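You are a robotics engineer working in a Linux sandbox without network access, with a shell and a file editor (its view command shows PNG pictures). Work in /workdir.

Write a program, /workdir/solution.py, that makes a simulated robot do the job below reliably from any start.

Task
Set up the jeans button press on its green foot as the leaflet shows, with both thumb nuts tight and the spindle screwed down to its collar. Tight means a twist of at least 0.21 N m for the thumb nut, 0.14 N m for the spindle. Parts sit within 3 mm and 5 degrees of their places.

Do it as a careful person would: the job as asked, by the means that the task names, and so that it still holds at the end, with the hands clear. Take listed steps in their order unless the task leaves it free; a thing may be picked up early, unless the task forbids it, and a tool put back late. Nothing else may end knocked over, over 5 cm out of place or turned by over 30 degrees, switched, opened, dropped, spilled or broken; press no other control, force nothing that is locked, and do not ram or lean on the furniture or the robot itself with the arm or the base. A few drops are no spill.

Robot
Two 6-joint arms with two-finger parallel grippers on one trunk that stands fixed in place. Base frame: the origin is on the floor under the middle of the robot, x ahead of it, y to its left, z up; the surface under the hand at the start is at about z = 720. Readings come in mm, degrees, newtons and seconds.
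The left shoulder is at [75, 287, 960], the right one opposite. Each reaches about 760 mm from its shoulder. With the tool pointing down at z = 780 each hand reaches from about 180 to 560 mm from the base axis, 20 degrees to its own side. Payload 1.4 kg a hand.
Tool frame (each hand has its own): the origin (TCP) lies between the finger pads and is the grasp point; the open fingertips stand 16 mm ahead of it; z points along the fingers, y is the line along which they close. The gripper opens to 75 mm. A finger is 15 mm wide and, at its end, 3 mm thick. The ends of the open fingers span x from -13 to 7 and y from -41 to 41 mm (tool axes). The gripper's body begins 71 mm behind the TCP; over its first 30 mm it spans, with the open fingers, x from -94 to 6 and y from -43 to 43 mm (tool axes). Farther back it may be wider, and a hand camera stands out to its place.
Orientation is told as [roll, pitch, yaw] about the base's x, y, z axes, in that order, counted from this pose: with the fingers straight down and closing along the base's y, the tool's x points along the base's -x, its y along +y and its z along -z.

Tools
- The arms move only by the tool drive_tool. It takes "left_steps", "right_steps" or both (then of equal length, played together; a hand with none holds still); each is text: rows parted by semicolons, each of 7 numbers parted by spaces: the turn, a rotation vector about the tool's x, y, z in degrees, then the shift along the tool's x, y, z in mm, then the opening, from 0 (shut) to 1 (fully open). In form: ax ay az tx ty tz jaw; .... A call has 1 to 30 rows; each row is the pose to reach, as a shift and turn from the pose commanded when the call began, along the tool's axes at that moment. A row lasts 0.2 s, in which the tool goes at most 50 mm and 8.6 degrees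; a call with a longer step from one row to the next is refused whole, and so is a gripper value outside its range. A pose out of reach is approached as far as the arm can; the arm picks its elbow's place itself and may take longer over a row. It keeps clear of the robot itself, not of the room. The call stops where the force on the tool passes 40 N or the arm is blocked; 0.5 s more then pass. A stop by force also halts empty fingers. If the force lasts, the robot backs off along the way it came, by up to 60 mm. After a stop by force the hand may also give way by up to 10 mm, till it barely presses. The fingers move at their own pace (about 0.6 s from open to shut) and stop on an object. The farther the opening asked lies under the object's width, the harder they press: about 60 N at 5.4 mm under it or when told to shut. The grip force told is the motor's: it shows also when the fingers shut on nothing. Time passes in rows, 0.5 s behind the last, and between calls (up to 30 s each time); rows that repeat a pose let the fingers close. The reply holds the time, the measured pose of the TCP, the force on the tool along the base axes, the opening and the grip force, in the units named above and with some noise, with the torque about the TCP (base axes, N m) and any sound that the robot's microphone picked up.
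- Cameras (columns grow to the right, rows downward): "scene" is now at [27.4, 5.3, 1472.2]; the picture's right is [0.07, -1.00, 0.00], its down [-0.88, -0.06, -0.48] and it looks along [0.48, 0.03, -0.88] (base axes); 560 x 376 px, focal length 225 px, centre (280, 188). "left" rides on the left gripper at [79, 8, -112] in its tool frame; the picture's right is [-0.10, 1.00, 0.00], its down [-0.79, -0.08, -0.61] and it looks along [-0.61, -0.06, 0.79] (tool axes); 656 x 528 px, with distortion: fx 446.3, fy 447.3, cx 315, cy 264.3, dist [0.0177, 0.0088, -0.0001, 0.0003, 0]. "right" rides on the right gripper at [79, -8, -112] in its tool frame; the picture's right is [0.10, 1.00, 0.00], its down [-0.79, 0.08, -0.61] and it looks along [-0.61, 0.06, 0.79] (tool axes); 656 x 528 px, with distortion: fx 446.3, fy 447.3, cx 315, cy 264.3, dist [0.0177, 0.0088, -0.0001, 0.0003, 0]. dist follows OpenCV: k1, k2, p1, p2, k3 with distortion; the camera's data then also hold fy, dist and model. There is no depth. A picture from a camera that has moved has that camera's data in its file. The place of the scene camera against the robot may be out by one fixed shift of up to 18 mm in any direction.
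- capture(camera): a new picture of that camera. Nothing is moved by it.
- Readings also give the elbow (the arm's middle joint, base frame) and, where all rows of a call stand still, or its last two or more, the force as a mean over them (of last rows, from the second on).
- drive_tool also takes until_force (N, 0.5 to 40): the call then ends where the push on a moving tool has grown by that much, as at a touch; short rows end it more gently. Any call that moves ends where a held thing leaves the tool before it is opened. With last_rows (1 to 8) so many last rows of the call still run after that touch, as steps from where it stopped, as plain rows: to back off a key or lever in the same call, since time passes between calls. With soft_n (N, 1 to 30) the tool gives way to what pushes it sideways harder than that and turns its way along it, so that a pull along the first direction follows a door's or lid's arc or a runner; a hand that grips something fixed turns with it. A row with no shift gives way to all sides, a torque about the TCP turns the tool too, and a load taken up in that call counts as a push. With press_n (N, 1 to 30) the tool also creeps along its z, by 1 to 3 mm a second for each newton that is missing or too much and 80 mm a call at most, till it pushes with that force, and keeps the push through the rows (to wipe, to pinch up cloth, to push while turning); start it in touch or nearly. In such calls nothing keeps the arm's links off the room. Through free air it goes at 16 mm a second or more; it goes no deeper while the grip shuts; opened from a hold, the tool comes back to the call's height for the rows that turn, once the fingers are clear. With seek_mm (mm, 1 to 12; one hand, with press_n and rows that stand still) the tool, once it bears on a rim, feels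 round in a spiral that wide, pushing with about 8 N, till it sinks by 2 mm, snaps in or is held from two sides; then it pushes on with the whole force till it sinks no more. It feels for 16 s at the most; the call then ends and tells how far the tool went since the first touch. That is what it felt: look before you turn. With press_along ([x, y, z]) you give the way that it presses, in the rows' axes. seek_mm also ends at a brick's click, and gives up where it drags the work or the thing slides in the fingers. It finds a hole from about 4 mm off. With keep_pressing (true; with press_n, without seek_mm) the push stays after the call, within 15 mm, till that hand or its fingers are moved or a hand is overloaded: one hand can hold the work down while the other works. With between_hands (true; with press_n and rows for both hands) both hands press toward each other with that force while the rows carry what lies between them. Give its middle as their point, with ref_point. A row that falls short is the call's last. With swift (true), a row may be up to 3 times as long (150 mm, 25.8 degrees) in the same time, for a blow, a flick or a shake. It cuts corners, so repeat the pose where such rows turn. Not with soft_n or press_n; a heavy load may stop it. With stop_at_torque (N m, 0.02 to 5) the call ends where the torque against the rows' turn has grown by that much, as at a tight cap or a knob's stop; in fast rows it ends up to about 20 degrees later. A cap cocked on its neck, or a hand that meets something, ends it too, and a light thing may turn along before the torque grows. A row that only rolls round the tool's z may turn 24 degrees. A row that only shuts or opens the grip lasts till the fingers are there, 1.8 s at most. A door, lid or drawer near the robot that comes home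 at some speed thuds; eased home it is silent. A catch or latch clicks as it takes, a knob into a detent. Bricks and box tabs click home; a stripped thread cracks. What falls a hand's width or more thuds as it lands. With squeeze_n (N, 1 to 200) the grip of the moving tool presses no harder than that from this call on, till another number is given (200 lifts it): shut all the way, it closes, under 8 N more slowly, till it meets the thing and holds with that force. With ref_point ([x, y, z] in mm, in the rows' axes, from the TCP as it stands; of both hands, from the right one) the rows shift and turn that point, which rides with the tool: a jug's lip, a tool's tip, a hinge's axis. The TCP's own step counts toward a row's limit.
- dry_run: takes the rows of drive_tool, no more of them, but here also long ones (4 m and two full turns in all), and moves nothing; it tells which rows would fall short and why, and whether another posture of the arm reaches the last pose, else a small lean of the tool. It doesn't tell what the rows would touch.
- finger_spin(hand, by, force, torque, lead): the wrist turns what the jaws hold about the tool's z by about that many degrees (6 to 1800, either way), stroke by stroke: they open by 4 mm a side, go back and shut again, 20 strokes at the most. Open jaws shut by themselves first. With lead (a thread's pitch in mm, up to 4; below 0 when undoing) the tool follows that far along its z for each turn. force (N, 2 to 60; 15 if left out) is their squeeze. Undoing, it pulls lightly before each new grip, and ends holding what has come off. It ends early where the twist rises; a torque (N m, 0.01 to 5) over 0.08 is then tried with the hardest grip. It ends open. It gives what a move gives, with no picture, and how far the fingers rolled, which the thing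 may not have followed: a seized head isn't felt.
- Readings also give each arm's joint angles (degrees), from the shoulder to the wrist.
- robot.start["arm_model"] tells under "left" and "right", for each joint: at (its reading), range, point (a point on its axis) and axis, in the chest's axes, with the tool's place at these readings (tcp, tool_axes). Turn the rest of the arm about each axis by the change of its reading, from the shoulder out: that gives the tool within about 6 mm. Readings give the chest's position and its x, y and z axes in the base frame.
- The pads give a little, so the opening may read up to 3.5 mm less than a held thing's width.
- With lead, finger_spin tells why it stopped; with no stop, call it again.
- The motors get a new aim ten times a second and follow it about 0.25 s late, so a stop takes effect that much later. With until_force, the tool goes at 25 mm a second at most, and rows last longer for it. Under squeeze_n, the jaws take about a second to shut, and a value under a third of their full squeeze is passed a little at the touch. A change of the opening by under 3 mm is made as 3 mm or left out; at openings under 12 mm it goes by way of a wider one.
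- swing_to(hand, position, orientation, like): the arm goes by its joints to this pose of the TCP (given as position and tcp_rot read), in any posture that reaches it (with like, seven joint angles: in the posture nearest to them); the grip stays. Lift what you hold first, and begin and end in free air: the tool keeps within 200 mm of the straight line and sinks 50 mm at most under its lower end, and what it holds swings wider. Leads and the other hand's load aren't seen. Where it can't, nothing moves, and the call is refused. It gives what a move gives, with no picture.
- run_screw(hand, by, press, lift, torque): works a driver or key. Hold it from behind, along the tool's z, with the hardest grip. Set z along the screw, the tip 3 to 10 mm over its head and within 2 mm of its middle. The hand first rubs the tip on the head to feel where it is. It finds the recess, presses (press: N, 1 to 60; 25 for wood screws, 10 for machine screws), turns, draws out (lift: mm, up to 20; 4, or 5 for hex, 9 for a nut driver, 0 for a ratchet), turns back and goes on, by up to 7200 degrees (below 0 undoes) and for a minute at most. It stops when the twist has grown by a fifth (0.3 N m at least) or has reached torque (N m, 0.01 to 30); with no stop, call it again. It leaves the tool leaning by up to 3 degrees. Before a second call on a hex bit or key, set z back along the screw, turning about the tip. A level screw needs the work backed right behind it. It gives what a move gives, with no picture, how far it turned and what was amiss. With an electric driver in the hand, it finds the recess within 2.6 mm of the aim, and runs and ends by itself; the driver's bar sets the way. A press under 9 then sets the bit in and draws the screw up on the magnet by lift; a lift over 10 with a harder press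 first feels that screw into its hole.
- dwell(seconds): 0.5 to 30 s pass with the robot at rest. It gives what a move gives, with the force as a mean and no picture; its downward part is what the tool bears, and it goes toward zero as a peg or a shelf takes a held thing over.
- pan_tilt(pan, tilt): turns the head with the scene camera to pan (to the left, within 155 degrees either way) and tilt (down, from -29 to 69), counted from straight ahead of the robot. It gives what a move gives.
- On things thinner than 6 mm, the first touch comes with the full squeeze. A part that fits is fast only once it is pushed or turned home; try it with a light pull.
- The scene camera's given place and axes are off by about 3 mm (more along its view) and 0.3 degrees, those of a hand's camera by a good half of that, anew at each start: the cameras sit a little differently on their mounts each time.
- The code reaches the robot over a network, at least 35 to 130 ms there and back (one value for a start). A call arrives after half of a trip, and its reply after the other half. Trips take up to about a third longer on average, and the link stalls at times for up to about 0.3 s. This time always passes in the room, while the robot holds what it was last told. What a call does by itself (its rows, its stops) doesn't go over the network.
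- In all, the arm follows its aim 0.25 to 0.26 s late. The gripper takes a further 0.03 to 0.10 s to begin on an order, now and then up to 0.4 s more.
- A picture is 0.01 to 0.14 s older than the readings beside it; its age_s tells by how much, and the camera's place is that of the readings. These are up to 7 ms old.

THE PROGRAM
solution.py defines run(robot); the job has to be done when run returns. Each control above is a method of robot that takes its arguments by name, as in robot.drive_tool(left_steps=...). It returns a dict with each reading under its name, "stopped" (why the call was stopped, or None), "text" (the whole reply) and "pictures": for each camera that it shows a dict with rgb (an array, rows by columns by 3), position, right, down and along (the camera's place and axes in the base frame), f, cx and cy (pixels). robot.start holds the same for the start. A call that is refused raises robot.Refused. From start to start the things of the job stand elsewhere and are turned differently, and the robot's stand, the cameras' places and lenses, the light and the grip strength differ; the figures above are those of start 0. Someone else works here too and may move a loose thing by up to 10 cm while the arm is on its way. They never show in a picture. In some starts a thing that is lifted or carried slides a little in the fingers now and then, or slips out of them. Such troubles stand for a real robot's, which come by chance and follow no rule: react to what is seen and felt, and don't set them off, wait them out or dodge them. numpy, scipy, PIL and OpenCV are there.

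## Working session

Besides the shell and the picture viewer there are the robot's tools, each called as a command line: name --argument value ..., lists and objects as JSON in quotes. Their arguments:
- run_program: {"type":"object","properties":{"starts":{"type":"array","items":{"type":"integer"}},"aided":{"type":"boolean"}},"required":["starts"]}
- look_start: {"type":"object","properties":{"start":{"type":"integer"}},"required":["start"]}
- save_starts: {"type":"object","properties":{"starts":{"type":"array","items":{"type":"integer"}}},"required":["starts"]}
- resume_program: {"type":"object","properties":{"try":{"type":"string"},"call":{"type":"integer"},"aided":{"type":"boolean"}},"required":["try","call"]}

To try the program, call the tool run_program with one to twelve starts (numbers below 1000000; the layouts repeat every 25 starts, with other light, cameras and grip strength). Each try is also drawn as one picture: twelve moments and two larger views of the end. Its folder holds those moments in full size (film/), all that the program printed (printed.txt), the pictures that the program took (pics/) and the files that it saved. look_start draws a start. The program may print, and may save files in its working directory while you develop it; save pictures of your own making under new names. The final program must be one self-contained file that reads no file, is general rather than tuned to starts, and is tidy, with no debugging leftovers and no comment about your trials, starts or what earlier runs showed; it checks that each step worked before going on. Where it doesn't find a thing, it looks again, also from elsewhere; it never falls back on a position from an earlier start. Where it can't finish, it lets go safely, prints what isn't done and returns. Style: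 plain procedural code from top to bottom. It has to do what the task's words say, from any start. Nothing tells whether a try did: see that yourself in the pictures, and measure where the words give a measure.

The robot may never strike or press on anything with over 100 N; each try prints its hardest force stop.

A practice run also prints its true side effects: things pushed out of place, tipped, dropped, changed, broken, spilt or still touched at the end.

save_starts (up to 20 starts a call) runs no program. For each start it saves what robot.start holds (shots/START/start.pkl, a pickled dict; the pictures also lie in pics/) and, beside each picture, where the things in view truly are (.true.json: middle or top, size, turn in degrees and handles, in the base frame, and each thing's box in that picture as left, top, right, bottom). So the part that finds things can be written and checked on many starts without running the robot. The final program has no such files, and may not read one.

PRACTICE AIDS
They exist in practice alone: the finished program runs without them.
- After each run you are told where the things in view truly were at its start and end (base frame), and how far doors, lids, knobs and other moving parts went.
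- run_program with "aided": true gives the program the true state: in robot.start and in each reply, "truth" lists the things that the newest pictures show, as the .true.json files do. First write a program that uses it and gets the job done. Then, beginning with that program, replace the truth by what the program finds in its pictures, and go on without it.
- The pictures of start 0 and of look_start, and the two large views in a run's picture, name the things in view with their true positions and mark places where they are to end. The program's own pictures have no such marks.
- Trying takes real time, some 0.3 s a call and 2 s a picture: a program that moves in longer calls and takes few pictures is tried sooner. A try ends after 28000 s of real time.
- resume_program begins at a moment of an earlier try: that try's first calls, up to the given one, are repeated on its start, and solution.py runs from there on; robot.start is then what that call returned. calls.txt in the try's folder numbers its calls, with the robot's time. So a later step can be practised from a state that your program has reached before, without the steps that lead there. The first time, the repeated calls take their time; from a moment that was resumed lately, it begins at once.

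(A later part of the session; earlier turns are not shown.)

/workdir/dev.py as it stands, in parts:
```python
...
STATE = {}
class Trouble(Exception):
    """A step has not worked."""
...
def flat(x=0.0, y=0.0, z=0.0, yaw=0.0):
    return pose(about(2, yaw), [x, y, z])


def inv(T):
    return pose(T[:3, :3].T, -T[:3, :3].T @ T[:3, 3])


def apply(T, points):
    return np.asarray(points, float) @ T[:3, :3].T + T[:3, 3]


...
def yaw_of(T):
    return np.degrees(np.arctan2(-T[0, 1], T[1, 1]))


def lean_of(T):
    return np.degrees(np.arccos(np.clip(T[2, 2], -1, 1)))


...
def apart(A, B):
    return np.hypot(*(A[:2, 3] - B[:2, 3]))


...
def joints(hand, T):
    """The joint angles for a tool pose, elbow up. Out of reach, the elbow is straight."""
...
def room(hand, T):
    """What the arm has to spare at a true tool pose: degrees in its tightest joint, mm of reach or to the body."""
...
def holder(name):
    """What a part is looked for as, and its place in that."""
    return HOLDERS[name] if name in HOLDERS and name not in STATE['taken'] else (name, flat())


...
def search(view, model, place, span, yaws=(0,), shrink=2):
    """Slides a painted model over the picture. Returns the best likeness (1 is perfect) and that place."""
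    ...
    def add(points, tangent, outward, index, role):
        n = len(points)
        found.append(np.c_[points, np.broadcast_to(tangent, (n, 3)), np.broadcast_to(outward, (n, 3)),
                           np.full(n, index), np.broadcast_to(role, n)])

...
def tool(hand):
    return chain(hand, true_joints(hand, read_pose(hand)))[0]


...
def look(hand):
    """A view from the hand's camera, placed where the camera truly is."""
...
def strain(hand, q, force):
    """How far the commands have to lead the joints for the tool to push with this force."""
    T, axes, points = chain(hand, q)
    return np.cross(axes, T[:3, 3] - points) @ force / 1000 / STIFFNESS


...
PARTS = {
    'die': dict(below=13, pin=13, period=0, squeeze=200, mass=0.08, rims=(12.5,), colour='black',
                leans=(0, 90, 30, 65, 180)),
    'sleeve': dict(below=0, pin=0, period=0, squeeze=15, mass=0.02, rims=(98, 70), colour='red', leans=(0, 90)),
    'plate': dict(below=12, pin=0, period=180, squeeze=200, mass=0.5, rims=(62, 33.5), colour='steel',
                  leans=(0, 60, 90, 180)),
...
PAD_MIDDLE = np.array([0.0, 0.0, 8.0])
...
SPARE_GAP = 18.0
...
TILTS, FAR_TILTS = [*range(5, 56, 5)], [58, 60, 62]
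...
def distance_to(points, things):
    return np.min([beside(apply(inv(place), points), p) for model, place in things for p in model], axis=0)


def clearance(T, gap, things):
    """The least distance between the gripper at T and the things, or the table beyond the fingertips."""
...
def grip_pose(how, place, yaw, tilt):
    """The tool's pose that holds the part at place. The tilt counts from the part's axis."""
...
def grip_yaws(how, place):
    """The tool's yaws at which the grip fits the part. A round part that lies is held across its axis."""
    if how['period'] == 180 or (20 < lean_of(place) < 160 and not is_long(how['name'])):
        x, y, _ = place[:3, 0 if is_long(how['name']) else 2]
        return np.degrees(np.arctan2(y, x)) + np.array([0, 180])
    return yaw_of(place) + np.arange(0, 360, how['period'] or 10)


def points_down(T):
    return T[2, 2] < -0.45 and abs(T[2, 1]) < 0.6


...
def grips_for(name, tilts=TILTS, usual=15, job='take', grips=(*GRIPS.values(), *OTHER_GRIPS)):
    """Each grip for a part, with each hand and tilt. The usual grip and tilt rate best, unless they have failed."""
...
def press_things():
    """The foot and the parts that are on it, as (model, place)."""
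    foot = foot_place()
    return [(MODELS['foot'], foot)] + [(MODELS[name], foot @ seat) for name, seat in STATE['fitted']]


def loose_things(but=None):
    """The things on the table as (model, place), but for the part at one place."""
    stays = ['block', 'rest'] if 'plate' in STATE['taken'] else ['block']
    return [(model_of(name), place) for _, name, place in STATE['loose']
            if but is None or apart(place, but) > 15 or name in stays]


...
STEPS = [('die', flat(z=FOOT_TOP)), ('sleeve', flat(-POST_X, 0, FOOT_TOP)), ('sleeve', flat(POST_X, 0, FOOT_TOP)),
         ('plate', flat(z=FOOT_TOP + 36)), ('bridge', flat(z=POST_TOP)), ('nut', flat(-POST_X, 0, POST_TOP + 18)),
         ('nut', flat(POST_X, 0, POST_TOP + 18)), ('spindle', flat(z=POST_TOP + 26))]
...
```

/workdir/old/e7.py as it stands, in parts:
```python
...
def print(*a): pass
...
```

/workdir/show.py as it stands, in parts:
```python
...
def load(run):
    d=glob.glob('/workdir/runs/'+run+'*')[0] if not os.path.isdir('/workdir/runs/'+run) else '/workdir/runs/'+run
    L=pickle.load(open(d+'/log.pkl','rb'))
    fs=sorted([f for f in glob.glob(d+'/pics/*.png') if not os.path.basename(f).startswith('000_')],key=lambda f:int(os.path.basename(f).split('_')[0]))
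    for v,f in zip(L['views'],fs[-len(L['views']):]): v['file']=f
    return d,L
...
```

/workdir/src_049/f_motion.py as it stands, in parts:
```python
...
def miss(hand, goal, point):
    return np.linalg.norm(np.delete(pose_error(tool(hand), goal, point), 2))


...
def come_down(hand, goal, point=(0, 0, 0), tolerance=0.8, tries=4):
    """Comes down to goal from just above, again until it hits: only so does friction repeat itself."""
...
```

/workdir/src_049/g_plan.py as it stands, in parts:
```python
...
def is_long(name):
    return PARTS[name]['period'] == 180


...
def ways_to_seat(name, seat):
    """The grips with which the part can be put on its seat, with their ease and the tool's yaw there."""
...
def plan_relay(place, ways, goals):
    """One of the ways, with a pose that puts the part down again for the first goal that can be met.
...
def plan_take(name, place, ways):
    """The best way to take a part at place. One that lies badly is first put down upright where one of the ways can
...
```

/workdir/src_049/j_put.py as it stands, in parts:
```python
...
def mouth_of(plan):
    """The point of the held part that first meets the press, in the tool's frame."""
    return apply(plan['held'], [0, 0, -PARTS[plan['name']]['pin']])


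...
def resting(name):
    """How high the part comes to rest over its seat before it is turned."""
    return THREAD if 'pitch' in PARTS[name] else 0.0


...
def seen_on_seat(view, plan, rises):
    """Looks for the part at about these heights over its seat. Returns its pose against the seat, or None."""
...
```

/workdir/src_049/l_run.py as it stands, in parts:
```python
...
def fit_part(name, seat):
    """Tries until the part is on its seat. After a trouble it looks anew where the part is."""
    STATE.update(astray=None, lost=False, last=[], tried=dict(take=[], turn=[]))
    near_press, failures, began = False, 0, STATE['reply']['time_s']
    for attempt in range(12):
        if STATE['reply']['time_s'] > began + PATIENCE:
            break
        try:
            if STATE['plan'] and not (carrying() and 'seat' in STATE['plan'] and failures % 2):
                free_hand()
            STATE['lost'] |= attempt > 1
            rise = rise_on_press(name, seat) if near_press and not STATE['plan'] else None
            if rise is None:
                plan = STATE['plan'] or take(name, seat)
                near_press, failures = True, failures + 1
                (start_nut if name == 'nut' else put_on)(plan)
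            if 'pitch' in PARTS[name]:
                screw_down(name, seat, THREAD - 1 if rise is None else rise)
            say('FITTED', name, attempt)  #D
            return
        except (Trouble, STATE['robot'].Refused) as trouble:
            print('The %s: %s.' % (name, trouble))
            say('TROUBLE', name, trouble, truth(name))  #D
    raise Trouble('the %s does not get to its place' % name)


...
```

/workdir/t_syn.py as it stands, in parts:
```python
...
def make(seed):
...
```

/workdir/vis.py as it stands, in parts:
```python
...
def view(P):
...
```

View /workdir/runs/049_start114/film.png

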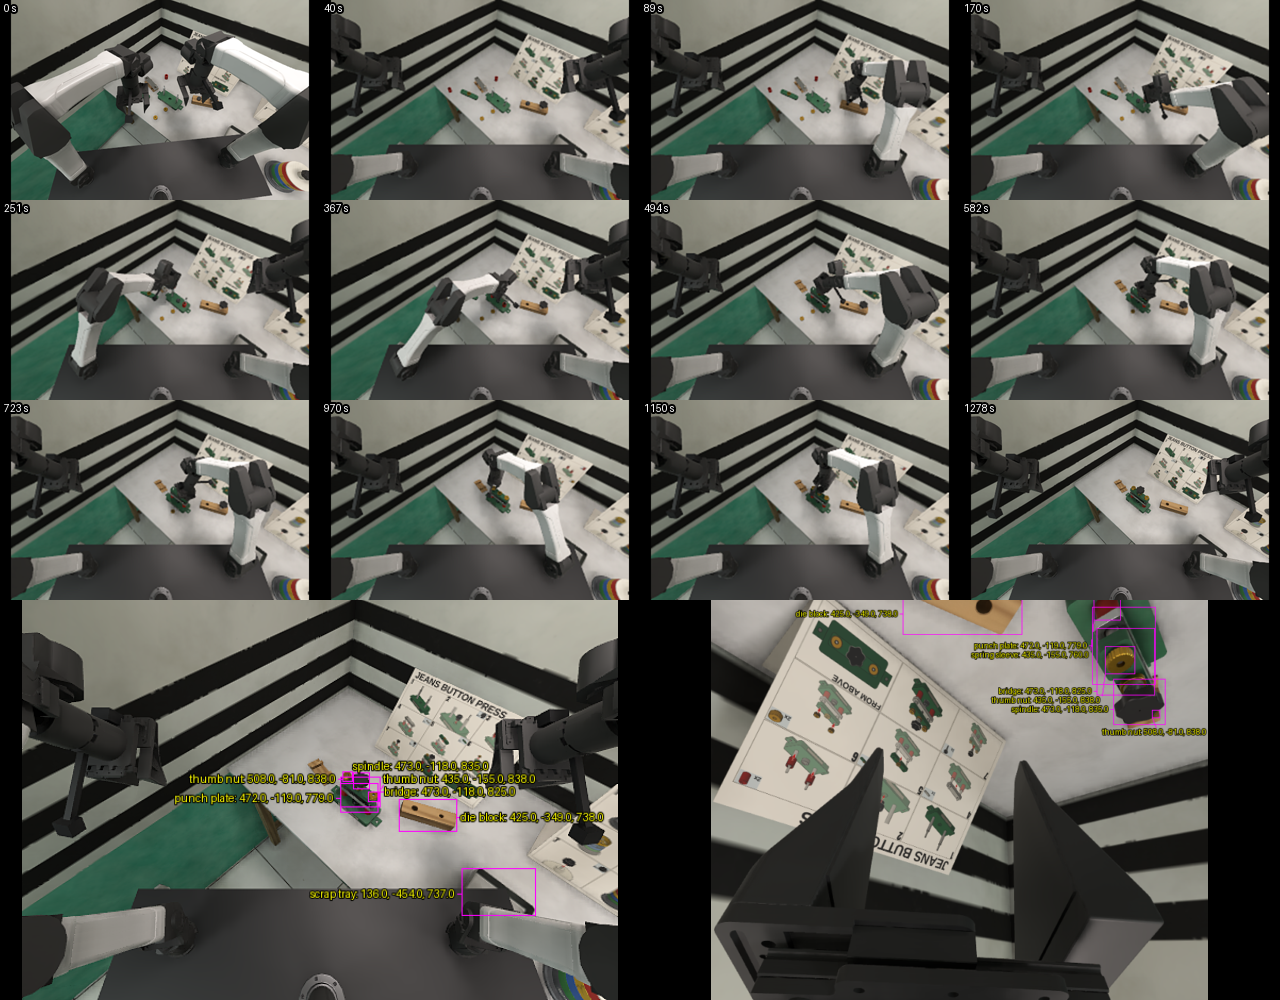

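```bash
cd /workdir; cat > t_cd.py <<'EOF'
from dev import *
import sys,glob
def show(run,a,b):
    L=pickle.load(open(glob.glob('runs/'+run)[0]+'/log.pkl','rb'))
    for t in L['trace']:
        if a<=t['call']<=b:
            h=t['hand']; S=pickle.loads(L['snaps'][t['call']]) if t['call'] in L['snaps'] else None
            print(t['call'],'tool',t['tool'][:3,3],'read q',np.array2string(joints(h,t['read']),precision=2),'lag',np.array2string(joints(h,t['cmd'])-joints(h,t['read']),precision=2),'bias',np.array2string(S['bias'][h],precision=2),'F',t['F'])
show(sys.argv[1],int(sys.argv[2]),int(sys.argv[3]))
EOF
python3 t_cd.py 049_start114 92 100; echo; python3 t_cd.py 049_start114 149 156; echo; python3 t_cd.py 049_start114 163 168; grep -l "\[192 267\]     down 3" runs/049_*/debug.txt; grep -l "\[315 436\]     down 3" runs/049_*/debug.txt
```

```text
92 tool [ 663.7 -104.3  798.4] read q [16.16 63.54 57.88 13.72  0.95 -4.6 ] lag [ 0.04  1.    0.69 -1.09  0.38 -0.25] bias [-0.06  0.24 -0.19 -0.11 -0.02  0.03] F [0.8, 0.1, 1.2]
95 tool [ 661.9 -105.3  777.2] read q [16.27 64.87 60.53  9.39  0.46 -4.43] lag [ 0.05  1.17  0.07 -0.6  -0.09  0.35] bias [-0.08  0.27 -0.28 -0.12  0.11  0.  ] F [-4.5, -1.0, 1.1]
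96 tool [ 665.8 -103.3  760.5] read q [16.2  67.52 59.7   6.85  1.03 -4.25] lag [ 0.12  1.13 -0.11 -0.81  0.27  0.18] bias [-0.08  0.31  0.23 -0.29 -0.13  0.  ] F [-0.8, 0.5, 1.2]
97 tool [ 658.9 -105.5  751.9] read q [16.19 67.47 61.14  6.76  1.07 -4.2 ] lag [ 0.13  1.22  0.03 -0.87  0.23  0.13] bias [-0.08  0.36 -0.14 -0.36 -0.13  0.  ] F [-1.6, 0.1, 2.2]
98 tool [ 665.  -102.3  757.6] read q [16.3  67.76 59.91  6.39  1.02 -4.26] lag [ 0.02  0.98 -0.21 -0.57  0.28  0.18] bias [-0.08  0.27  0.1  -0.24 -0.13  0.  ] F [-6.3, -1.4, 2.2]
99 tool [ 659.4 -106.6  750.1] read q [16.25 67.7  61.16  6.45  0.42 -4.24] lag [ 0.07  0.94 -0.1  -0.52 -0.43  0.16] bias [-0.08  0.21 -0.28 -0.15 -0.03  0.  ] F [3.2, 0.5, 1.0]
100 tool [ 660.5 -106.5  749.6] read q [16.25 67.84 61.14  6.03  0.33 -4.29] lag [ 0.07  0.79 -0.08 -0.1  -0.34  0.21] bias [-0.08  0.21 -0.28 -0.15 -0.03  0.  ] F [-2.6, -1.1, 1.6]

149 tool [549.5 234.  795.5] read q [-21.76  51.45  80.77  30.01  52.05  71.43] lag [-0.31  1.16 -0.25 -0.17  0.49 -0.02] bias [-0.06  0.19 -0.38  0.26 -0.02  0.14] F [0.7, -1.3, 1.5]
152 tool [546.7 233.  773.8] read q [-22.02  54.25  80.82  28.52  52.22  72.55] lag [-0.43  0.69  0.36 -1.31  0.58  0.19] bias [-0.12  0.1  -0.32 -0.08  0.01  0.03] F [-2.4, 1.2, 1.9]
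153 tool [546.  230.9 751.1] read q [-22.12  56.82  81.51  24.81  51.57  71.81] lag [-0.33  0.67 -0.08 -0.87 -0.46 -0.11] bias [-0.12 -0.06 -0.54 -0.32  0.03  0.23] F [-2.6, 1.8, 1.5]
154 tool [552.9 228.6 757.5] read q [-22.22  56.62  80.63  24.64  52.16  72.78] lag [-0.22  0.81 -0.53 -0.99  0.33  0.01] bias [-0.12 -0.02 -0.26 -0.43 -0.07 -0.09] F [-3.1, 1.5, 1.6]
155 tool [548.5 230.3 753.1] read q [-22.31  56.77  81.61  24.    52.44  71.96] lag [-0.14  0.81 -0.15 -0.5   0.33 -0.29] bias [-0.12 -0.01 -0.48 -0.24 -0.12  0.02] F [-4.6, 2.5, 3.1]
156 tool [554.  229.  758.8] read q [-22.31  56.64  80.62  24.19  52.75  71.92] lag [-0.14  0.95 -0.26 -0.89  0.26 -0.25] bias [-0.12  0.07 -0.1  -0.34 -0.18  0.02] F [-2.0, 0.8, 1.8]

163 tool [551.4 232.3 796.5] read q [-21.85  51.42  80.61  29.66  51.98  71.4 ] lag [ 0.12  1.11  0.07 -0.11  0.61 -0.05] bias [-0.05  0.12 -0.22  0.18  0.04  0.12] F [-4.3, 2.4, 2.8]
166 tool [547.7 232.1 773.9] read q [-22.11  54.19  81.06  27.76  52.31  72.07] lag [-0.05  0.53  0.69 -1.18  0.52  0.35] bias [ 0.    0.01 -0.11 -0.1   0.04  0.06] F [0.6, 0.1, 1.9]
167 tool [549.8 232.5 752.4] read q [-22.12  57.09  81.37  23.84  52.88  72.22] lag [-0.04  0.58  0.5  -0.48  0.55  0.2 ] bias [ 0.   -0.15 -0.07 -0.05  0.04  0.06] F [4.7, -3.1, -0.8]
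168 tool [548.3 233.2 750. ] read q [-22.11  57.07  82.09  23.1   52.87  72.23] lag [-0.05  0.6  -0.22  0.26  0.55  0.18] bias [ 0.   -0.15 -0.07 -0.05  0.04  0.06] F [1.2, -0.8, 1.0]
runs/049_start123/debug.txt
runs/049_start114/debug.txt
```

```bash
cd /workdir; cat > t_cd2.py <<'EOF'
import re,glob,numpy as np
np.set_printoptions(precision=2,suppress=True,linewidth=200)
G=[];D=[]
for f in sorted(glob.glob('runs/04[4689]_*/debug.txt')):
    L=open(f).read().splitlines(); name=None
    for i,l in enumerate(L):
        m=re.search(r"plan \{'name': '(\w+)'.*'tilt': (-?\d+)",l)
        if m: name=m.group(1); tilt=int(m.group(2))
        m=re.search(r'down (\d) \[(.*?)\]',l)
        if m:
            e=np.array(m.group(2).split(),float); pick='gripped' in L[i+1] or 'get round' in L[i+1]
            D.append((pick,int(m.group(1)),np.hypot(*e[:2]),e[2]))
        m=re.search(r'gripped \S+ \S+ \[(.*?)\]',l)
        if m: G.append((name,tilt,np.array(m.group(1).split(),float),f[5:18]))
D=np.array(D)
for p in (1,0):
    d=D[D[:,0]==p]; print('pick' if p else 'line',len(d),'xy pct',np.percentile(d[:,2],[50,75,90,97,100]),'z',np.percentile(np.abs(d[:,3]),[50,75,90,97,100]),np.bincount(d[:,1].astype(int)))
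for n in ('die','sleeve','plate','bridge','nut','spindle'):
    g=np.array([x[2] for x in G if x[0]==n]); print(n,len(g),'mean',g.mean(0),'sd',g.std(0),'max',np.abs(g).max(0))
for x in G:
    if np.abs(x[2][[0,2]]).max()>4.5: print(x)
EOF
python3 t_cd2.py
```

```text
pick 397 xy pct [0.86 1.12 1.83 3.33 6.54] z [ 0.7   1.2   1.9   3.02 10.7 ] [141 122  46  88]
line 882 xy pct [0.9  1.49 2.2  2.94 6.13] z [0.9  1.6  2.6  4.07 7.1 ] [298 584]
die 54 mean [ 0.06  0.24  0.21  0.01  0.   -0.03] sd [1.24 0.95 0.83 0.3  0.29 0.33] max [4.7 4.4 2.4 0.9 0.7 0.8]
sleeve 102 mean [ 0.79  0.09  0.91 -0.02 -0.04  0.05] sd [1.67 1.16 1.01 0.39 0.25 0.37] max [6.4 4.9 4.7 1.  0.9 0.8]
plate 39 mean [ 0.38 -0.21  0.66  0.01 -0.06  0.04] sd [1.28 0.81 0.96 0.21 0.3  0.25] max [5.8 2.8 3.7 0.6 0.7 0.5]
bridge 52 mean [ 0.11 -0.06  0.36  0.01 -0.02 -0.03] sd [1.58 0.9  0.72 0.26 0.33 0.28] max [4.5 2.8 1.6 0.7 0.9 0.7]
nut 99 mean [ 0.1   0.15  0.68  0.02 -0.06  0.01] sd [1.5  1.33 0.94 0.35 0.27 0.36] max [4.5 5.8 3.1 1.1 0.8 1.1]
spindle 40 mean [ 0.51 -0.03  0.66 -0.01  0.08  0.04] sd [0.94 0.75 0.7  0.29 0.26 0.35] max [2.5 1.5 2.6 0.7 0.6 0.7]
('sleeve', 50, array([ 4.4,  1.8,  4.7, -0.3, -0.4,  0.2]), '044_start14/d')
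('sleeve', 62, array([-5.1, -0.2, -0.2,  0.2, -0.9,  0.5]), '046_start24/d')
('sleeve', 25, array([-5.5,  1.2, -0.6, -0.5, -0.7, -0.4]), '048_start14/d')
('die', -50, array([-4.7,  0.2,  1.6,  0.2, -0.7,  0.2]), '048_start4/de')
('sleeve', 45, array([ 6.4, -1.2,  2.3,  0.5,  0.4, -0.3]), '049_start114/')
('plate', 45, array([ 5.8, -0.7,  2.4,  0.1,  0.1,  0.5]), '049_start123/')
```

```bash
cd /workdir; cat > t_cd3.py <<'EOF'
from dev import *
import re,glob
np.set_printoptions(precision=2)
R=[]
for d in sorted(glob.glob('runs/04[689]_*')):
    try: L=pickle.load(open(d+'/log.pkl','rb'))
    except Exception as e: continue
    tr={t['call']:t for t in L['trace']}
    for l in open(d+'/debug.txt'):
        m=re.search(r'\[(\d+) \d+\]\s+down (\d)',l)
        if not m: continue
        n,k=int(m.group(1)),int(m.group(2))
        for c in range(n-k+1,n+1):
            if c in tr and c-1 in tr:
                t,p=tr[c],tr[c-1]; h=t['hand']; S=pickle.loads(L['snaps'][c-1])
                q,q0=joints(h,t['read']),joints(h,p['read']); cm,cm0=joints(h,t['cmd']),joints(h,p['cmd'])
                dq=joints(h,t['read'])-joints(h,flat(z=10)@t['read'])
                STATE.update(load=S['load']); ld=strain(h,q,[0,0,9.81*S['load'][h]])
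                R.append(np.r_[dq,q-q0,cm-q-ld,cm-cm0,S['bias'][h],cm0-q0-ld])
R=np.array(R); np.save('v/cd.npy',R); print(len(R))
j=2
for lo,hi in ((-9,-2),(-2,-1),(-1,-.5),(-.5,-.25),(-.25,0),(0,.25),(.25,.5),(.5,1),(1,2),(2,9)):
    s=R[(R[:,j]>lo)&(R[:,j]<=hi)]
    print(lo,hi,len(s),end=' ')
    for nm,mm in (('neg',s[:,18+j]<-.1),('zero',np.abs(s[:,18+j])<=.1),('pos',s[:,18+j]>.1)):
        x=s[mm]; print('| %s n%3d cmd %.2f moved %.2f lag %.2f+-%.2f'%(nm,len(x),x[:,18+j].mean(),x[:,6+j].mean(),x[:,12+j].mean(),x[:,12+j].std()) if len(x) else '|',end=' ')
    print()
EOF
python3 t_cd3.py
```

```text
843
-9 -2 0 | | | 
-2 -1 0 | | | 
-1 -0.5 2 | | | pos n  2 cmd 0.33 moved 0.36 lag -0.07+-0.14 
-0.5 -0.25 4 | | zero n  1 cmd 0.04 moved -0.47 lag -0.13+-0.00 | pos n  3 cmd 0.23 moved 0.08 lag -0.23+-0.30 
-0.25 0 87 | neg n 12 cmd -0.91 moved -0.78 lag -0.35+-0.32 | zero n 16 cmd 0.00 moved -0.03 lag -0.41+-0.29 | pos n 59 cmd 0.77 moved 0.68 lag -0.12+-0.37 
0 0.25 141 | neg n 74 cmd -0.70 moved -0.54 lag -0.06+-0.36 | zero n 39 cmd -0.00 moved 0.21 lag 0.12+-0.28 | pos n 28 cmd 0.88 moved 0.71 lag 0.17+-0.23 
0.25 0.5 144 | neg n 63 cmd -0.25 moved -0.38 lag 0.18+-0.25 | zero n 53 cmd 0.00 moved 0.08 lag 0.28+-0.23 | pos n 28 cmd 0.21 moved 0.45 lag 0.28+-0.24 
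0.5 1 114 | neg n 49 cmd -0.25 moved -0.43 lag 0.42+-0.46 | zero n 35 cmd -0.02 moved 0.05 lag 0.39+-0.30 | pos n 30 cmd 0.30 moved 0.60 lag 0.50+-0.39 
1 2 312 | neg n110 cmd -0.30 moved -0.56 lag 0.48+-0.33 | zero n 97 cmd 0.01 moved -0.01 lag 0.53+-0.35 | pos n105 cmd 0.30 moved 0.51 lag 0.55+-0.29 
2 9 39 | neg n 12 cmd -0.44 moved -1.12 lag 0.68+-0.37 | zero n 11 cmd -0.01 moved -0.10 lag 0.58+-0.41 | pos n 16 cmd 0.36 moved 0.86 lag 0.47+-0.32 
```

```bash
cd /workdir; cat > e11.py <<'EOF'
from sub import sub as S
S('f_motion.py',"tolerance=0.8, tries=4):","tolerance=0.8, tries=3):")
S('f_motion.py','''    """Comes down to goal from just above, again until it hits: only so does friction repeat itself."""''',
'''    """Comes down to goal from just above, again until it hits: only so does friction repeat itself.
    Each new try is judged more mildly."""''')
S('f_motion.py',"""        if miss(hand, goal, point) < tolerance and abs(tool(hand)[2, 3] - goal[2, 3]) < 2.2:""",
"""        slack = 0.4 * attempt
        if miss(hand, goal, point) < tolerance + slack and abs(tool(hand)[2, 3] - goal[2, 3]) < 2.2 + slack / 2:""")
S('i_take.py',"come_down(hand, goal, PAD_MIDDLE, 1.2)","come_down(hand, goal, PAD_MIDDLE, 1.2, 8)")
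S('j_put.py',"mouth_of(plan), 0.8, 2)","mouth_of(plan))")
S('j_put.py',"mouth_of(plan), 1.2, 2)","mouth_of(plan), 1.2)")
S('i_take.py',"""    hidden = view['hidden'].copy()
    eye = view['camera']
    for model, where in things:
        if apart(where, place) > 40 and apart(where, eye) < apart(place, eye) and apply(inv(eye), where[:3, 3])[2] > 90:
""","""    hidden, eye = view['hidden'].copy(), view['camera']
    for model, where in things:
        aside = apart(where, place) > 40 and distance_to(place[None, :3, 3], [(model, where)])[0] > 0
        if aside and apart(where, eye) < apart(place, eye) and apply(inv(eye), where[:3, 3])[2] > 90:
""")
S('j_put.py','''def seen_in_line(plan, rise):
    """The part's pose against its seat, where it has to stand in line with it."""
    for _ in range(2):
        seen = seen_on_seat(look(plan['hand']), plan, [rise])
        if seen is not None and apart(seen, flat()) < 3.5 and lean_of(seen) < 5:
''','''def leeway(name):
    """How far a seated part may seem off its seat, in mm and degrees. A sleeve on its post can only be down."""
    return (7, 10) if name == 'sleeve' else (3.5, 5)


def in_line(name, seen):
    return apart(seen, flat()) < leeway(name)[0] and lean_of(seen) < leeway(name)[1]


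def is_down(name, seen):
    return seen[2, 3] < 1.4 * resting(name) + leeway(name)[0]


def seen_in_line(plan, rise):
    """The part's pose against its seat, where it has to stand in line with it."""
    for _ in range(2):
        seen = seen_on_seat(look(plan['hand']), plan, [rise])
        if seen is not None and in_line(plan['name'], seen):
''')
S('j_put.py',"if seen_in_line(plan, rest)[2, 3] > 1.4 * rest + 3.5:","if not is_down(plan['name'], seen_in_line(plan, rest)):")
S('l_run.py',"if apart(seen, flat()) < 3 and lean_of(seen) < 5 and seen[2, 3] < 1.4 * resting(name) + 2.5:","if in_line(name, seen) and is_down(name, seen):")
EOF
python3 e11.py; python3 build.py; grep -h "seen \(die\|plate\|bridge\|sleeve\)" runs/04[4689]_*/debug.txt | python3 -c "
import sys,re,numpy as np
np.set_printoptions(precision=2,suppress=True,linewidth=200)
D={}
for l in sys.stdin:
    m=re.search(r'seen (\w+) (\S+) (\d+) \[(.*?)\]',l); D.setdefault(m.group(1),[]).append([float(m.group(2)),int(m.group(3)),*map(float,m.group(4).split())])
for n,v in D.items():
    v=np.array(v); print(n,len(v),'\n mean',v.mean(0),'\n sd',v.std(0),'\n min',v.min(0),'\n max',v.max(0)); print(v[(np.hypot(v[:,2],v[:,3])>2.5)|(v[:,4]>2.3)|(np.hypot(v[:,5],v[:,6])>3.5)|(v[:,0]<.5)])
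"
```

```text
2227 lines
die 45 
 mean [ 0.79 78.11  0.02  0.1   0.46 -0.61  0.01  0.  ] 
 sd [ 0.18 17.65  0.42  0.53  1.45  0.8   0.16  0.  ] 
 min [ 0.16 16.   -0.6  -1.2  -1.8  -1.7  -0.3  -0.  ] 
 max [ 0.95 94.    1.5   1.3   7.6   1.4   0.5  -0.  ]
[[ 0.33 33.   -0.2  -0.7  -1.3   1.4  -0.3   0.  ]
 [ 0.39 39.   -0.4  -0.8  -1.8   1.3   0.2   0.  ]
 [ 0.38 38.    1.5  -1.2   1.3  -0.5   0.3   0.  ]
 [ 0.4  40.    1.5  -1.    1.3  -0.5  -0.1  -0.  ]
 [ 0.16 16.    0.6   0.9   7.6  -0.3   0.2  -0.  ]]
sleeve 83 
 mean [ 0.6  88.54 -0.16  0.   -0.15  0.84 -0.12  0.  ] 
 sd [0.05 7.37 0.48 0.37 0.78 0.94 0.66 0.  ] 
 min [ 0.47 70.   -1.6  -0.8  -1.   -0.9  -2.   -0.  ] 
 max [  0.7 105.    0.9   0.9   3.3   6.    1.3  -0. ]
[[  0.47  70.    -0.2   -0.     0.4    0.2    0.7   -0.  ]
 [  0.52  77.     0.2    0.1   -1.     5.6   -0.6    0.  ]
 [  0.53  79.     0.2    0.2   -1.     6.    -0.3    0.  ]
 [  0.7  105.    -1.5   -0.2    3.    -0.7   -1.9    0.  ]
 [  0.7  104.    -1.6   -0.2    3.3   -0.9   -2.     0.  ]]
plate 39 
 mean [  0.84 111.69   0.24  -0.17   0.06   0.19   0.24  -0.06] 
 sd [ 0.04 18.32  0.63  0.44  0.7   0.66  0.45  0.17] 
 min [ 0.76 82.   -1.1  -0.9  -0.9  -1.3  -1.3  -0.4 ] 
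 max [  0.96 147.     1.7    0.5    2.7    1.9    0.9    0.5 ]
[[  0.85 147.    -0.2   -0.6    2.7    1.    -0.1   -0.1 ]]
bridge 49 
 mean [  0.54 130.49   0.33  -0.14   6.06  -0.08  -0.09  -0.13] 
 sd [ 0.26 61.17  0.81  0.43 10.46  0.23  0.52  0.27] 
 min [ 0.05 16.   -1.5  -1.   -0.7  -0.6  -1.5  -0.7 ] 
 max [  0.78 198.     2.1    0.7   27.8    0.5    0.6    0.4 ]
[[  0.07  21.     0.     0.5   26.1   -0.3   -0.9   -0.6 ]
 [  0.06  17.    -0.2   -0.1   24.9    0.    -1.    -0.6 ]
 [  0.08  23.     0.3   -0.4   24.9   -0.1   -1.1   -0.6 ]
 [  0.08  23.     0.1    0.4   26.3   -0.3   -0.8   -0.7 ]
 [  0.07  20.    -0.    -0.1   25.2   -0.1   -0.7   -0.5 ]
 [  0.07  20.    -0.4    0.1   24.8   -0.2   -1.1   -0.7 ]
 [  0.07  20.    -0.2   -0.    25.8   -0.1   -0.7   -0.5 ]
 [  0.06  19.    -0.2   -0.1   24.7   -0.1   -1.5   -0.6 ]
 [  0.06  17.    -0.3   -0.1   24.9    0.1   -1.1   -0.6 ]
 [  0.05  16.     0.    -0.    27.8   -0.    -0.7   -0.3 ]
 [  0.06  17.    -0.2    0.    24.7    0.    -1.1   -0.4 ]
 [  0.69 175.     1.9   -0.4    2.6   -0.4   -0.3    0.1 ]]
```

```bash
cd /workdir; grep -A6 "seen die 0.3[39]" runs/04[4689]_*/debug.txt | cut -c1-220; grep -h "seen \(nut\|spindle\)" runs/04[469]_*/debug.txt | python3 -c "
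import sys,re,numpy as np
np.set_printoptions(precision=2,suppress=True,linewidth=200)
D={}
for l in sys.stdin:
    m=re.search(r'seen (\w+) (\S+) (\d+) \[(.*?)\]',l); D.setdefault(m.group(1),[]).append([float(m.group(2)),int(m.group(3)),*map(float,m.group(4).split())])
for n,v in D.items():
    v=np.array(v); print(n,len(v),'\n mean',v.mean(0),'\n sd',v.std(0),'\n min',v.min(0),'\n max',v.max(0)); print(v[(np.hypot(v[:,2],v[:,3])>2.7)|(np.hypot(v[:,5],v[:,6])>3.5)|(v[:,0]<.5)])
"; grep -h TROUBLE runs/04[469]_*/debug.txt | sed 's/^\[[0-9 ]*\] //; s/ \[.*//' | cut -c1-110 | sort | uniq -c | sort -rn
```

```text
runs/044_start3/debug.txt:[90 132]   seen die 0.33 33 [-0.2 -0.7 -1.3  1.4 -0.3  0. ] TRUE [([517.0, 50.0, 742.0], -89.0, 0)]
runs/044_start3/debug.txt-[92 134]   press wide [  0.4 -16.    0.    0.    0.    0. ]
runs/044_start3/debug.txt-[92 134]   press 0.29 106 [  1.3 -15.5   0.2   0.   -0.   -0. ]
runs/044_start3/debug.txt:[92 134]   seen die 0.39 39 [-0.4 -0.8 -1.8  1.3  0.2  0. ] TRUE [([517.0, 50.0, 742.0], -89.0, 0)]
runs/044_start3/debug.txt-[92 134] TROUBLE die it is not to be seen in its place [([517.0, 50.0, 742.0], -89.0, 0), ([550.0, -213.0, 738.0], -78.0, 0)]
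runs/044_start3/debug.txt-[97 144]   press 0.85 512 [-0.4  0.2 -0.  -0.  -0.  -0. ]
runs/044_start3/debug.txt-[97 144]   seen die 0.89 90 [ 0.1  0.3  0.7 -0.4  0.   0. ] TRUE [([517.0, 50.0, 742.0], -89.0, 0)]
runs/044_start3/debug.txt-[97 144] FITTED die 1
runs/044_start3/debug.txt-[99 147] survey bridge 0.95 [437. 270.] sleeve 0.94 [682. 275.] sleeve 0.90 [426. 164.] nut 0.88 [620.  54.] nut 0.82 [440.  76.] block 0.92 [ 543. -228.] rest 0.89 [567. 241.]
runs/044_start3/debug.txt-[99 147] plan {'name': 'sleeve', 'hand': 'left', 'tilt': 30, 'ease': 0.87, 'seat_yaw': 328.56, 'yaw': 340.0} [26, 23, 0, 0.0, 0.0, 5.0]
nut 383 
 mean [ 0.81 94.84 -0.46  0.07  3.35 -0.01 -0.23  0.  ] 
 sd [0.05 6.02 0.56 0.78 2.63 0.57 0.42 0.  ] 
 min [ 0.04  5.   -1.6  -1.9  -0.4  -1.5  -1.5  -0.  ] 
 max [  0.91 106.     1.4    1.8    8.8    1.6    1.4   -0.  ]
[[ 0.04  5.    0.2  -0.8   3.8   0.4   0.1  -0.  ]]
spindle 260 
 mean [  0.8  113.75  -0.11  -0.08   5.14  -0.11  -0.3   20.57] 
 sd [ 0.04 17.79  0.3   0.24  3.74  0.64  0.56 20.72] 
 min [  0.66  75.    -1.5   -0.9   -1.2   -1.5   -1.5  -19.8 ] 
 max [  0.9 156.    0.7   0.6  10.8   1.3   0.9  68.8]
[]
     12 TROUBLE sleeve no hand can take it to its place
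     11 TROUBLE bridge no hand can take it to its place
      9 TROUBLE sleeve it is not where it was seen
      2 TROUBLE die it is not to be seen in its place
      1 TROUBLE sleeve the fingers did not get round it
      1 TROUBLE sleeve it is not to be seen in its place
      1 TROUBLE nut the right hand was stopped: stopped in row 5 (right hand): the held thing left the tool; the comma
      1 TROUBLE nut the fingers did not get round it
      1 TROUBLE bridge the left hand was stopped: stopped in row 8 (left hand): the held thing left the tool; the comm
      1 TROUBLE bridge the left hand was stopped: stopped in row 3 (left hand): the held thing left the tool; the comm
      1 TROUBLE bridge it is not where it was seen
```

```bash
cd /workdir; timeout 500 python3 t_syn.py 4 90 128 170 15 0 29 39
```

```text
4 [517. 100.]  NONE nut(691,-89 d666 a-18)
90 [517.  50.]  NONE nut(702,-169 d655 a-11)
128 [517. 100.]  NONE nut(694,-5 d699 a-24)
170 [517. 150.]  NONE spindle(706,-25 d702 a-75)
15 [472. -47.]  NONE bridge(756,88 d727 a-8) NONE nut(168,-206 d143 a-85)
0 [472. -47.]  NONE plate(710,15 d710 a-78)
29 [472. -47.]  NONE plate(727,16 d725 a-75) [bridge 19,0,0] NONE nut(165,-200 d144 a-88)
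39 [ 472. -118.]  NONE plate(722,-4 d725 a-5)
```

```bash
cd /workdir; cat > t_syn2.py <<'EOF'
from t_syn import *
seed,name,x,y=int(sys.argv[1]),sys.argv[2],float(sys.argv[3]),float(sys.argv[4])
F=make(seed)
for n,seat in STEPS:
    if n==name: break
    STATE['fitted'].append((n,seat)); STATE['taken'].add(n)
    if n in('sleeve','bridge','nut'): STATE['loose']=[s for s in STATE['loose'] if s[1]!=n]
seen_as,inside=holder(name)
P=min((s[2]@inside for s in STATE['loose'] if s[1]==seen_as),key=lambda T:apart(T,flat(x,y)))
print([(n,T[:2,3].round(),round(yaw_of(T))) for _,n,T in STATE['loose']])
things=press_things()+loose_things(but=P)
for w in grips_for(name,TILTS+FAR_TILTS):
    how,h=w['how'],w['hand']; best=(-99,)
    for yaw in grip_yaws(how,P):
        T=grip_pose(how,P,yaw,w['tilt']); r=min(room(h,T),room(h,flat(z=PARTS[name]['below']+25)@T))
        if r>-15 and points_down(T):
            c=clearance(T,how['width']+SPARE_GAP,things); best=max(best,(round(min(r,c-.5),1),round(r,1),round(c,1),round(yaw),round(clearance(T,how['width']+SPARE_GAP,[]),1)))
    if best[0]>-12: print(h,w['tilt'],how['tip'],how['shift'],how['roll'],*best)
EOF
python3 t_syn2.py 4 nut 691 -89; python3 t_syn2.py 90 nut 702 -169;python3 t_syn2.py 128 nut 694 -5; python3 t_syn2.py 170 spindle 706 -25;  python3 t_syn2.py 39 plate 722 -4
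```

```text
[('block', array([ 600., -126.]), -66), ('rest', array([539., 372.]), 93), ('nut', array([391., -23.]), 0), ('nut', array([692., -89.]), 0)]
right 45 5.5 0.0 0.0 -0.2 11.8 0.3 20 22.0
right 50 5.5 0.0 0.0 -2.8 20.2 -2.3 0 14.2
right 55 5.5 0.0 0.0 -4.4 33.6 -3.9 0 0.5
right 58 5.5 0.0 0.0 -8.6 38.3 -8.1 10 -8.1
right 45 8.5 3 0.0 -0.3 7.6 0.2 0 29.6
right 50 8.5 3 0.0 -0.1 23.0 0.4 0 17.2
right 55 8.5 3 0.0 -4.2 35.4 -3.7 0 3.5
right 58 8.5 3 0.0 -5.6 38.0 -5.1 0 -5.1
right 60 8.5 3 0.0 -11.4 39.7 -10.9 10 -10.9
[('block', array([ 617., -152.]), -97), ('rest', array([636., 188.]), 105), ('nut', array([ 703., -169.]), 0), ('nut', array([ 382., -199.]), 0)]
right 40 5.5 0.0 0.0 -6.9 1.3 -6.4 0 17.0
right 45 5.5 0.0 0.0 -9.0 14.6 -8.5 30 7.0
right 50 5.5 0.0 0.0 -7.0 -5.8 -6.5 330 12.0
right 55 5.5 0.0 0.0 -8.9 9.9 -8.4 330 0.5
right 58 5.5 0.0 0.0 -8.6 -0.6 -8.1 60 -8.1
right 40 8.5 3 0.0 -3.6 -0.0 -3.1 30 2.0
right 45 8.5 3 0.0 -7.8 24.5 -7.3 10 22.0
right 50 8.5 3 0.0 -8.8 0.3 -8.3 330 17.0
right 55 8.5 3 0.0 -10.3 11.8 -9.8 330 3.5
right 58 8.5 3 0.0 -9.0 1.4 -8.5 60 -5.1
right 60 8.5 3 0.0 -11.4 21.9 -10.9 330 -10.9
[('block', array([ 568., -116.]), -98), ('rest', array([522., 321.]), 122), ('nut', array([351., 197.]), 0), ('nut', array([695.,  -6.]), 0)]
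left 55 5.5 0.0 0.0 -3.7 0.5 -3.2 320 0.5
left 58 5.5 0.0 0.0 -8.6 12.8 -8.1 330 -8.1
right 55 5.5 0.0 0.0 -4.4 9.8 -3.9 20 0.5
right 58 5.5 0.0 0.0 -8.6 17.5 -8.1 20 -8.1
left 55 8.5 3 0.0 -5.6 3.5 -5.1 320 3.5
left 58 8.5 3 0.0 -5.6 1.2 -5.1 310 -5.1
left 60 8.5 3 0.0 -11.4 20.7 -10.9 330 -10.9
right 50 8.5 3 0.0 -6.5 -6.5 -3.9 20 17.2
right 55 8.5 3 0.0 -4.2 8.0 -3.7 10 3.5
right 58 8.5 3 0.0 -5.6 20.6 -5.1 30 -5.1
right 60 8.5 3 0.0 -11.4 25.3 -10.9 20 -10.9
[('block', array([682.,   6.]), -53), ('rest', array([541., 440.]), 54)]
right 58 22 0.0 0.0 6.0 6.0 7.7 7 32.0
right 60 22 0.0 0.0 7.2 12.4 7.7 7 32.0
right 62 22 0.0 0.0 7.2 18.4 7.7 7 32.0
[('block', array([ 330., -354.]), -150), ('rest', array([723.,  -5.]), 18), ('bridge', array([646., 192.]), -165), ('nut', array([ 300., -173.]), -45), ('nut', array([ 558., -186.]), -45)]
right 60 0 0.0 0.0 -4.1 -4.1 2.6 18 2.6
right 62 0 0.0 0.0 -3.6 3.4 -3.1 18 -3.1
right 45 0 48 0.0 -3.1 -3.1 1.5 18 43.1
right 50 0 48 0.0 -0.0 16.5 0.5 18 30.7
right 55 0 48 0.0 -1.2 31.2 -0.7 18 17.0
right 58 0 48 0.0 -8.6 36.9 -8.1 18 8.4
right 60 0 48 0.0 -8.6 38.6 -8.1 18 2.6
right 62 0 48 0.0 -8.6 38.9 -8.1 18 -3.1
right 45 0 57 0.0 -7.7 7.6 -7.2 18 43.1
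right 50 0 57 0.0 -8.6 24.9 -8.1 18 30.7
right 55 0 57 0.0 -9.3 37.2 -8.8 18 17.0
right 58 0 57 0.0 -9.8 40.3 -9.3 18 8.4
right 60 0 57 0.0 -9.9 40.7 -9.4 18 2.6
right 62 0 57 0.0 -9.8 40.8 -9.3 18 -3.1
right 60 1.5 0.0 24 -3.1 2.7 -2.6 18 -2.6
```

```bash
cd /workdir; cat > e12.py <<'EOF'
from sub import sub as S
S('g_plan.py',"""    if direct or lean < 20 or is_long(name):
        return direct or plan_relay(place, grips_for(name, TILTS + FAR_TILTS), [(0, ways)] * stands)
    lying = (PARTS[name]['leans'][1], grips_for(name, range(-40, 51, 5)) if stands else ways)
""","""    lying = (PARTS[name]['leans'][1], grips_for(name, range(-40, 51, 5)) if stands else ways)
    if direct or lean < 20 or is_long(name):
        return direct or plan_relay(place, grips_for(name, TILTS + FAR_TILTS), [(0, ways) if stands else lying])
""")
S('g_plan.py',"    free = clearance(T, gap, things)\n","    free = clearance(T, gap, things) + STATE['nearer']\n")
S('i_take.py',"""        ways = ways_to_seat(name, seat)
        plans = [(plan_take(name, place, ways), place) for place in places]
        if not any(plan for plan, _ in plans):
            break
        plan, place = max((pair for pair in plans if pair[0]), key=lambda pair: pair[0]['ease'])
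""","""        plan, place = choose(name, seat, places)
""")
S('i_take.py',"""    STATE['astray'] = None
    raise Trouble('no hand can take it to its place')""","""    raise Trouble('it does not come to lie ready')""")
S('i_take.py','''def take(name, seat):''','''def choose(name, seat, places):
    """The best plan for any of the places, and that place. Only where there is none may the hand pass things nearer."""
    for nearer in (0.0, 4.0):
        STATE['nearer'] = nearer
        ways = ways_to_seat(name, seat)
        plans = [(plan_take(name, place, ways), place) for place in places]
        if any(plan for plan, _ in plans):
            return max((pair for pair in plans if pair[0]), key=lambda pair: pair[0]['ease'])
    STATE['astray'] = None
    raise Trouble('no hand can take it to its place')


def take(name, seat):''')
S('l_run.py',"last=[], tried","last=[], nearer=0.0, tried")
S('/workdir/t_syn.py',"tried=dict(","nearer=0.0,tried=dict(")
S('/workdir/t_syn.py',"""        ways=ways_to_seat(name,seat)
        ps=[(plan_take(name,x[2]@inside,ways),x) for x in c]
        p,x=max(ps,key=lambda p:(p[0] or {'ease':0})['ease'])
""","""        for STATE['nearer'] in (0,4):
            ways=ways_to_seat(name,seat)
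            ps=[(plan_take(name,x[2]@inside,ways),x) for x in c]
            p,x=max(ps,key=lambda p:(p[0] or {'ease':0})['ease'])
            if p: break
        if STATE['nearer']: out+=' nearer'
""")
EOF
python3 e12.py; python3 build.py; sed -i "s/tried=dict(/nearer=0.0,tried=dict(/" t_plan2.py t_turn.py; timeout 550 python3 t_syn.py 4 90 128 170 15 39 45 89 122
```

```text
2234 lines
4 [517. 100.]  nearer
90 [517.  50.]  nearer NONE nut(702,-169 d655 a-11)
128 [517. 100.]  nearer low 0.0089 nut(694,-5 d699 a-24)
170 ok
15 [472. -47.]  nearer NONE bridge(756,88 d727 a-8) nearer NONE nut(168,-206 d143 a-85)
39 [ 472. -118.]  nearer
45 [472. -47.]  nearer NONE plate(735,66 d714 a81)
89 [472. -47.]  nearer NONE plate(731,85 d705 a83)
122 [472. -47.]  nearer low 0.0001 plate(718,-1 d722 a41) nearer NONE nut(156,-167 d164 a81)
```

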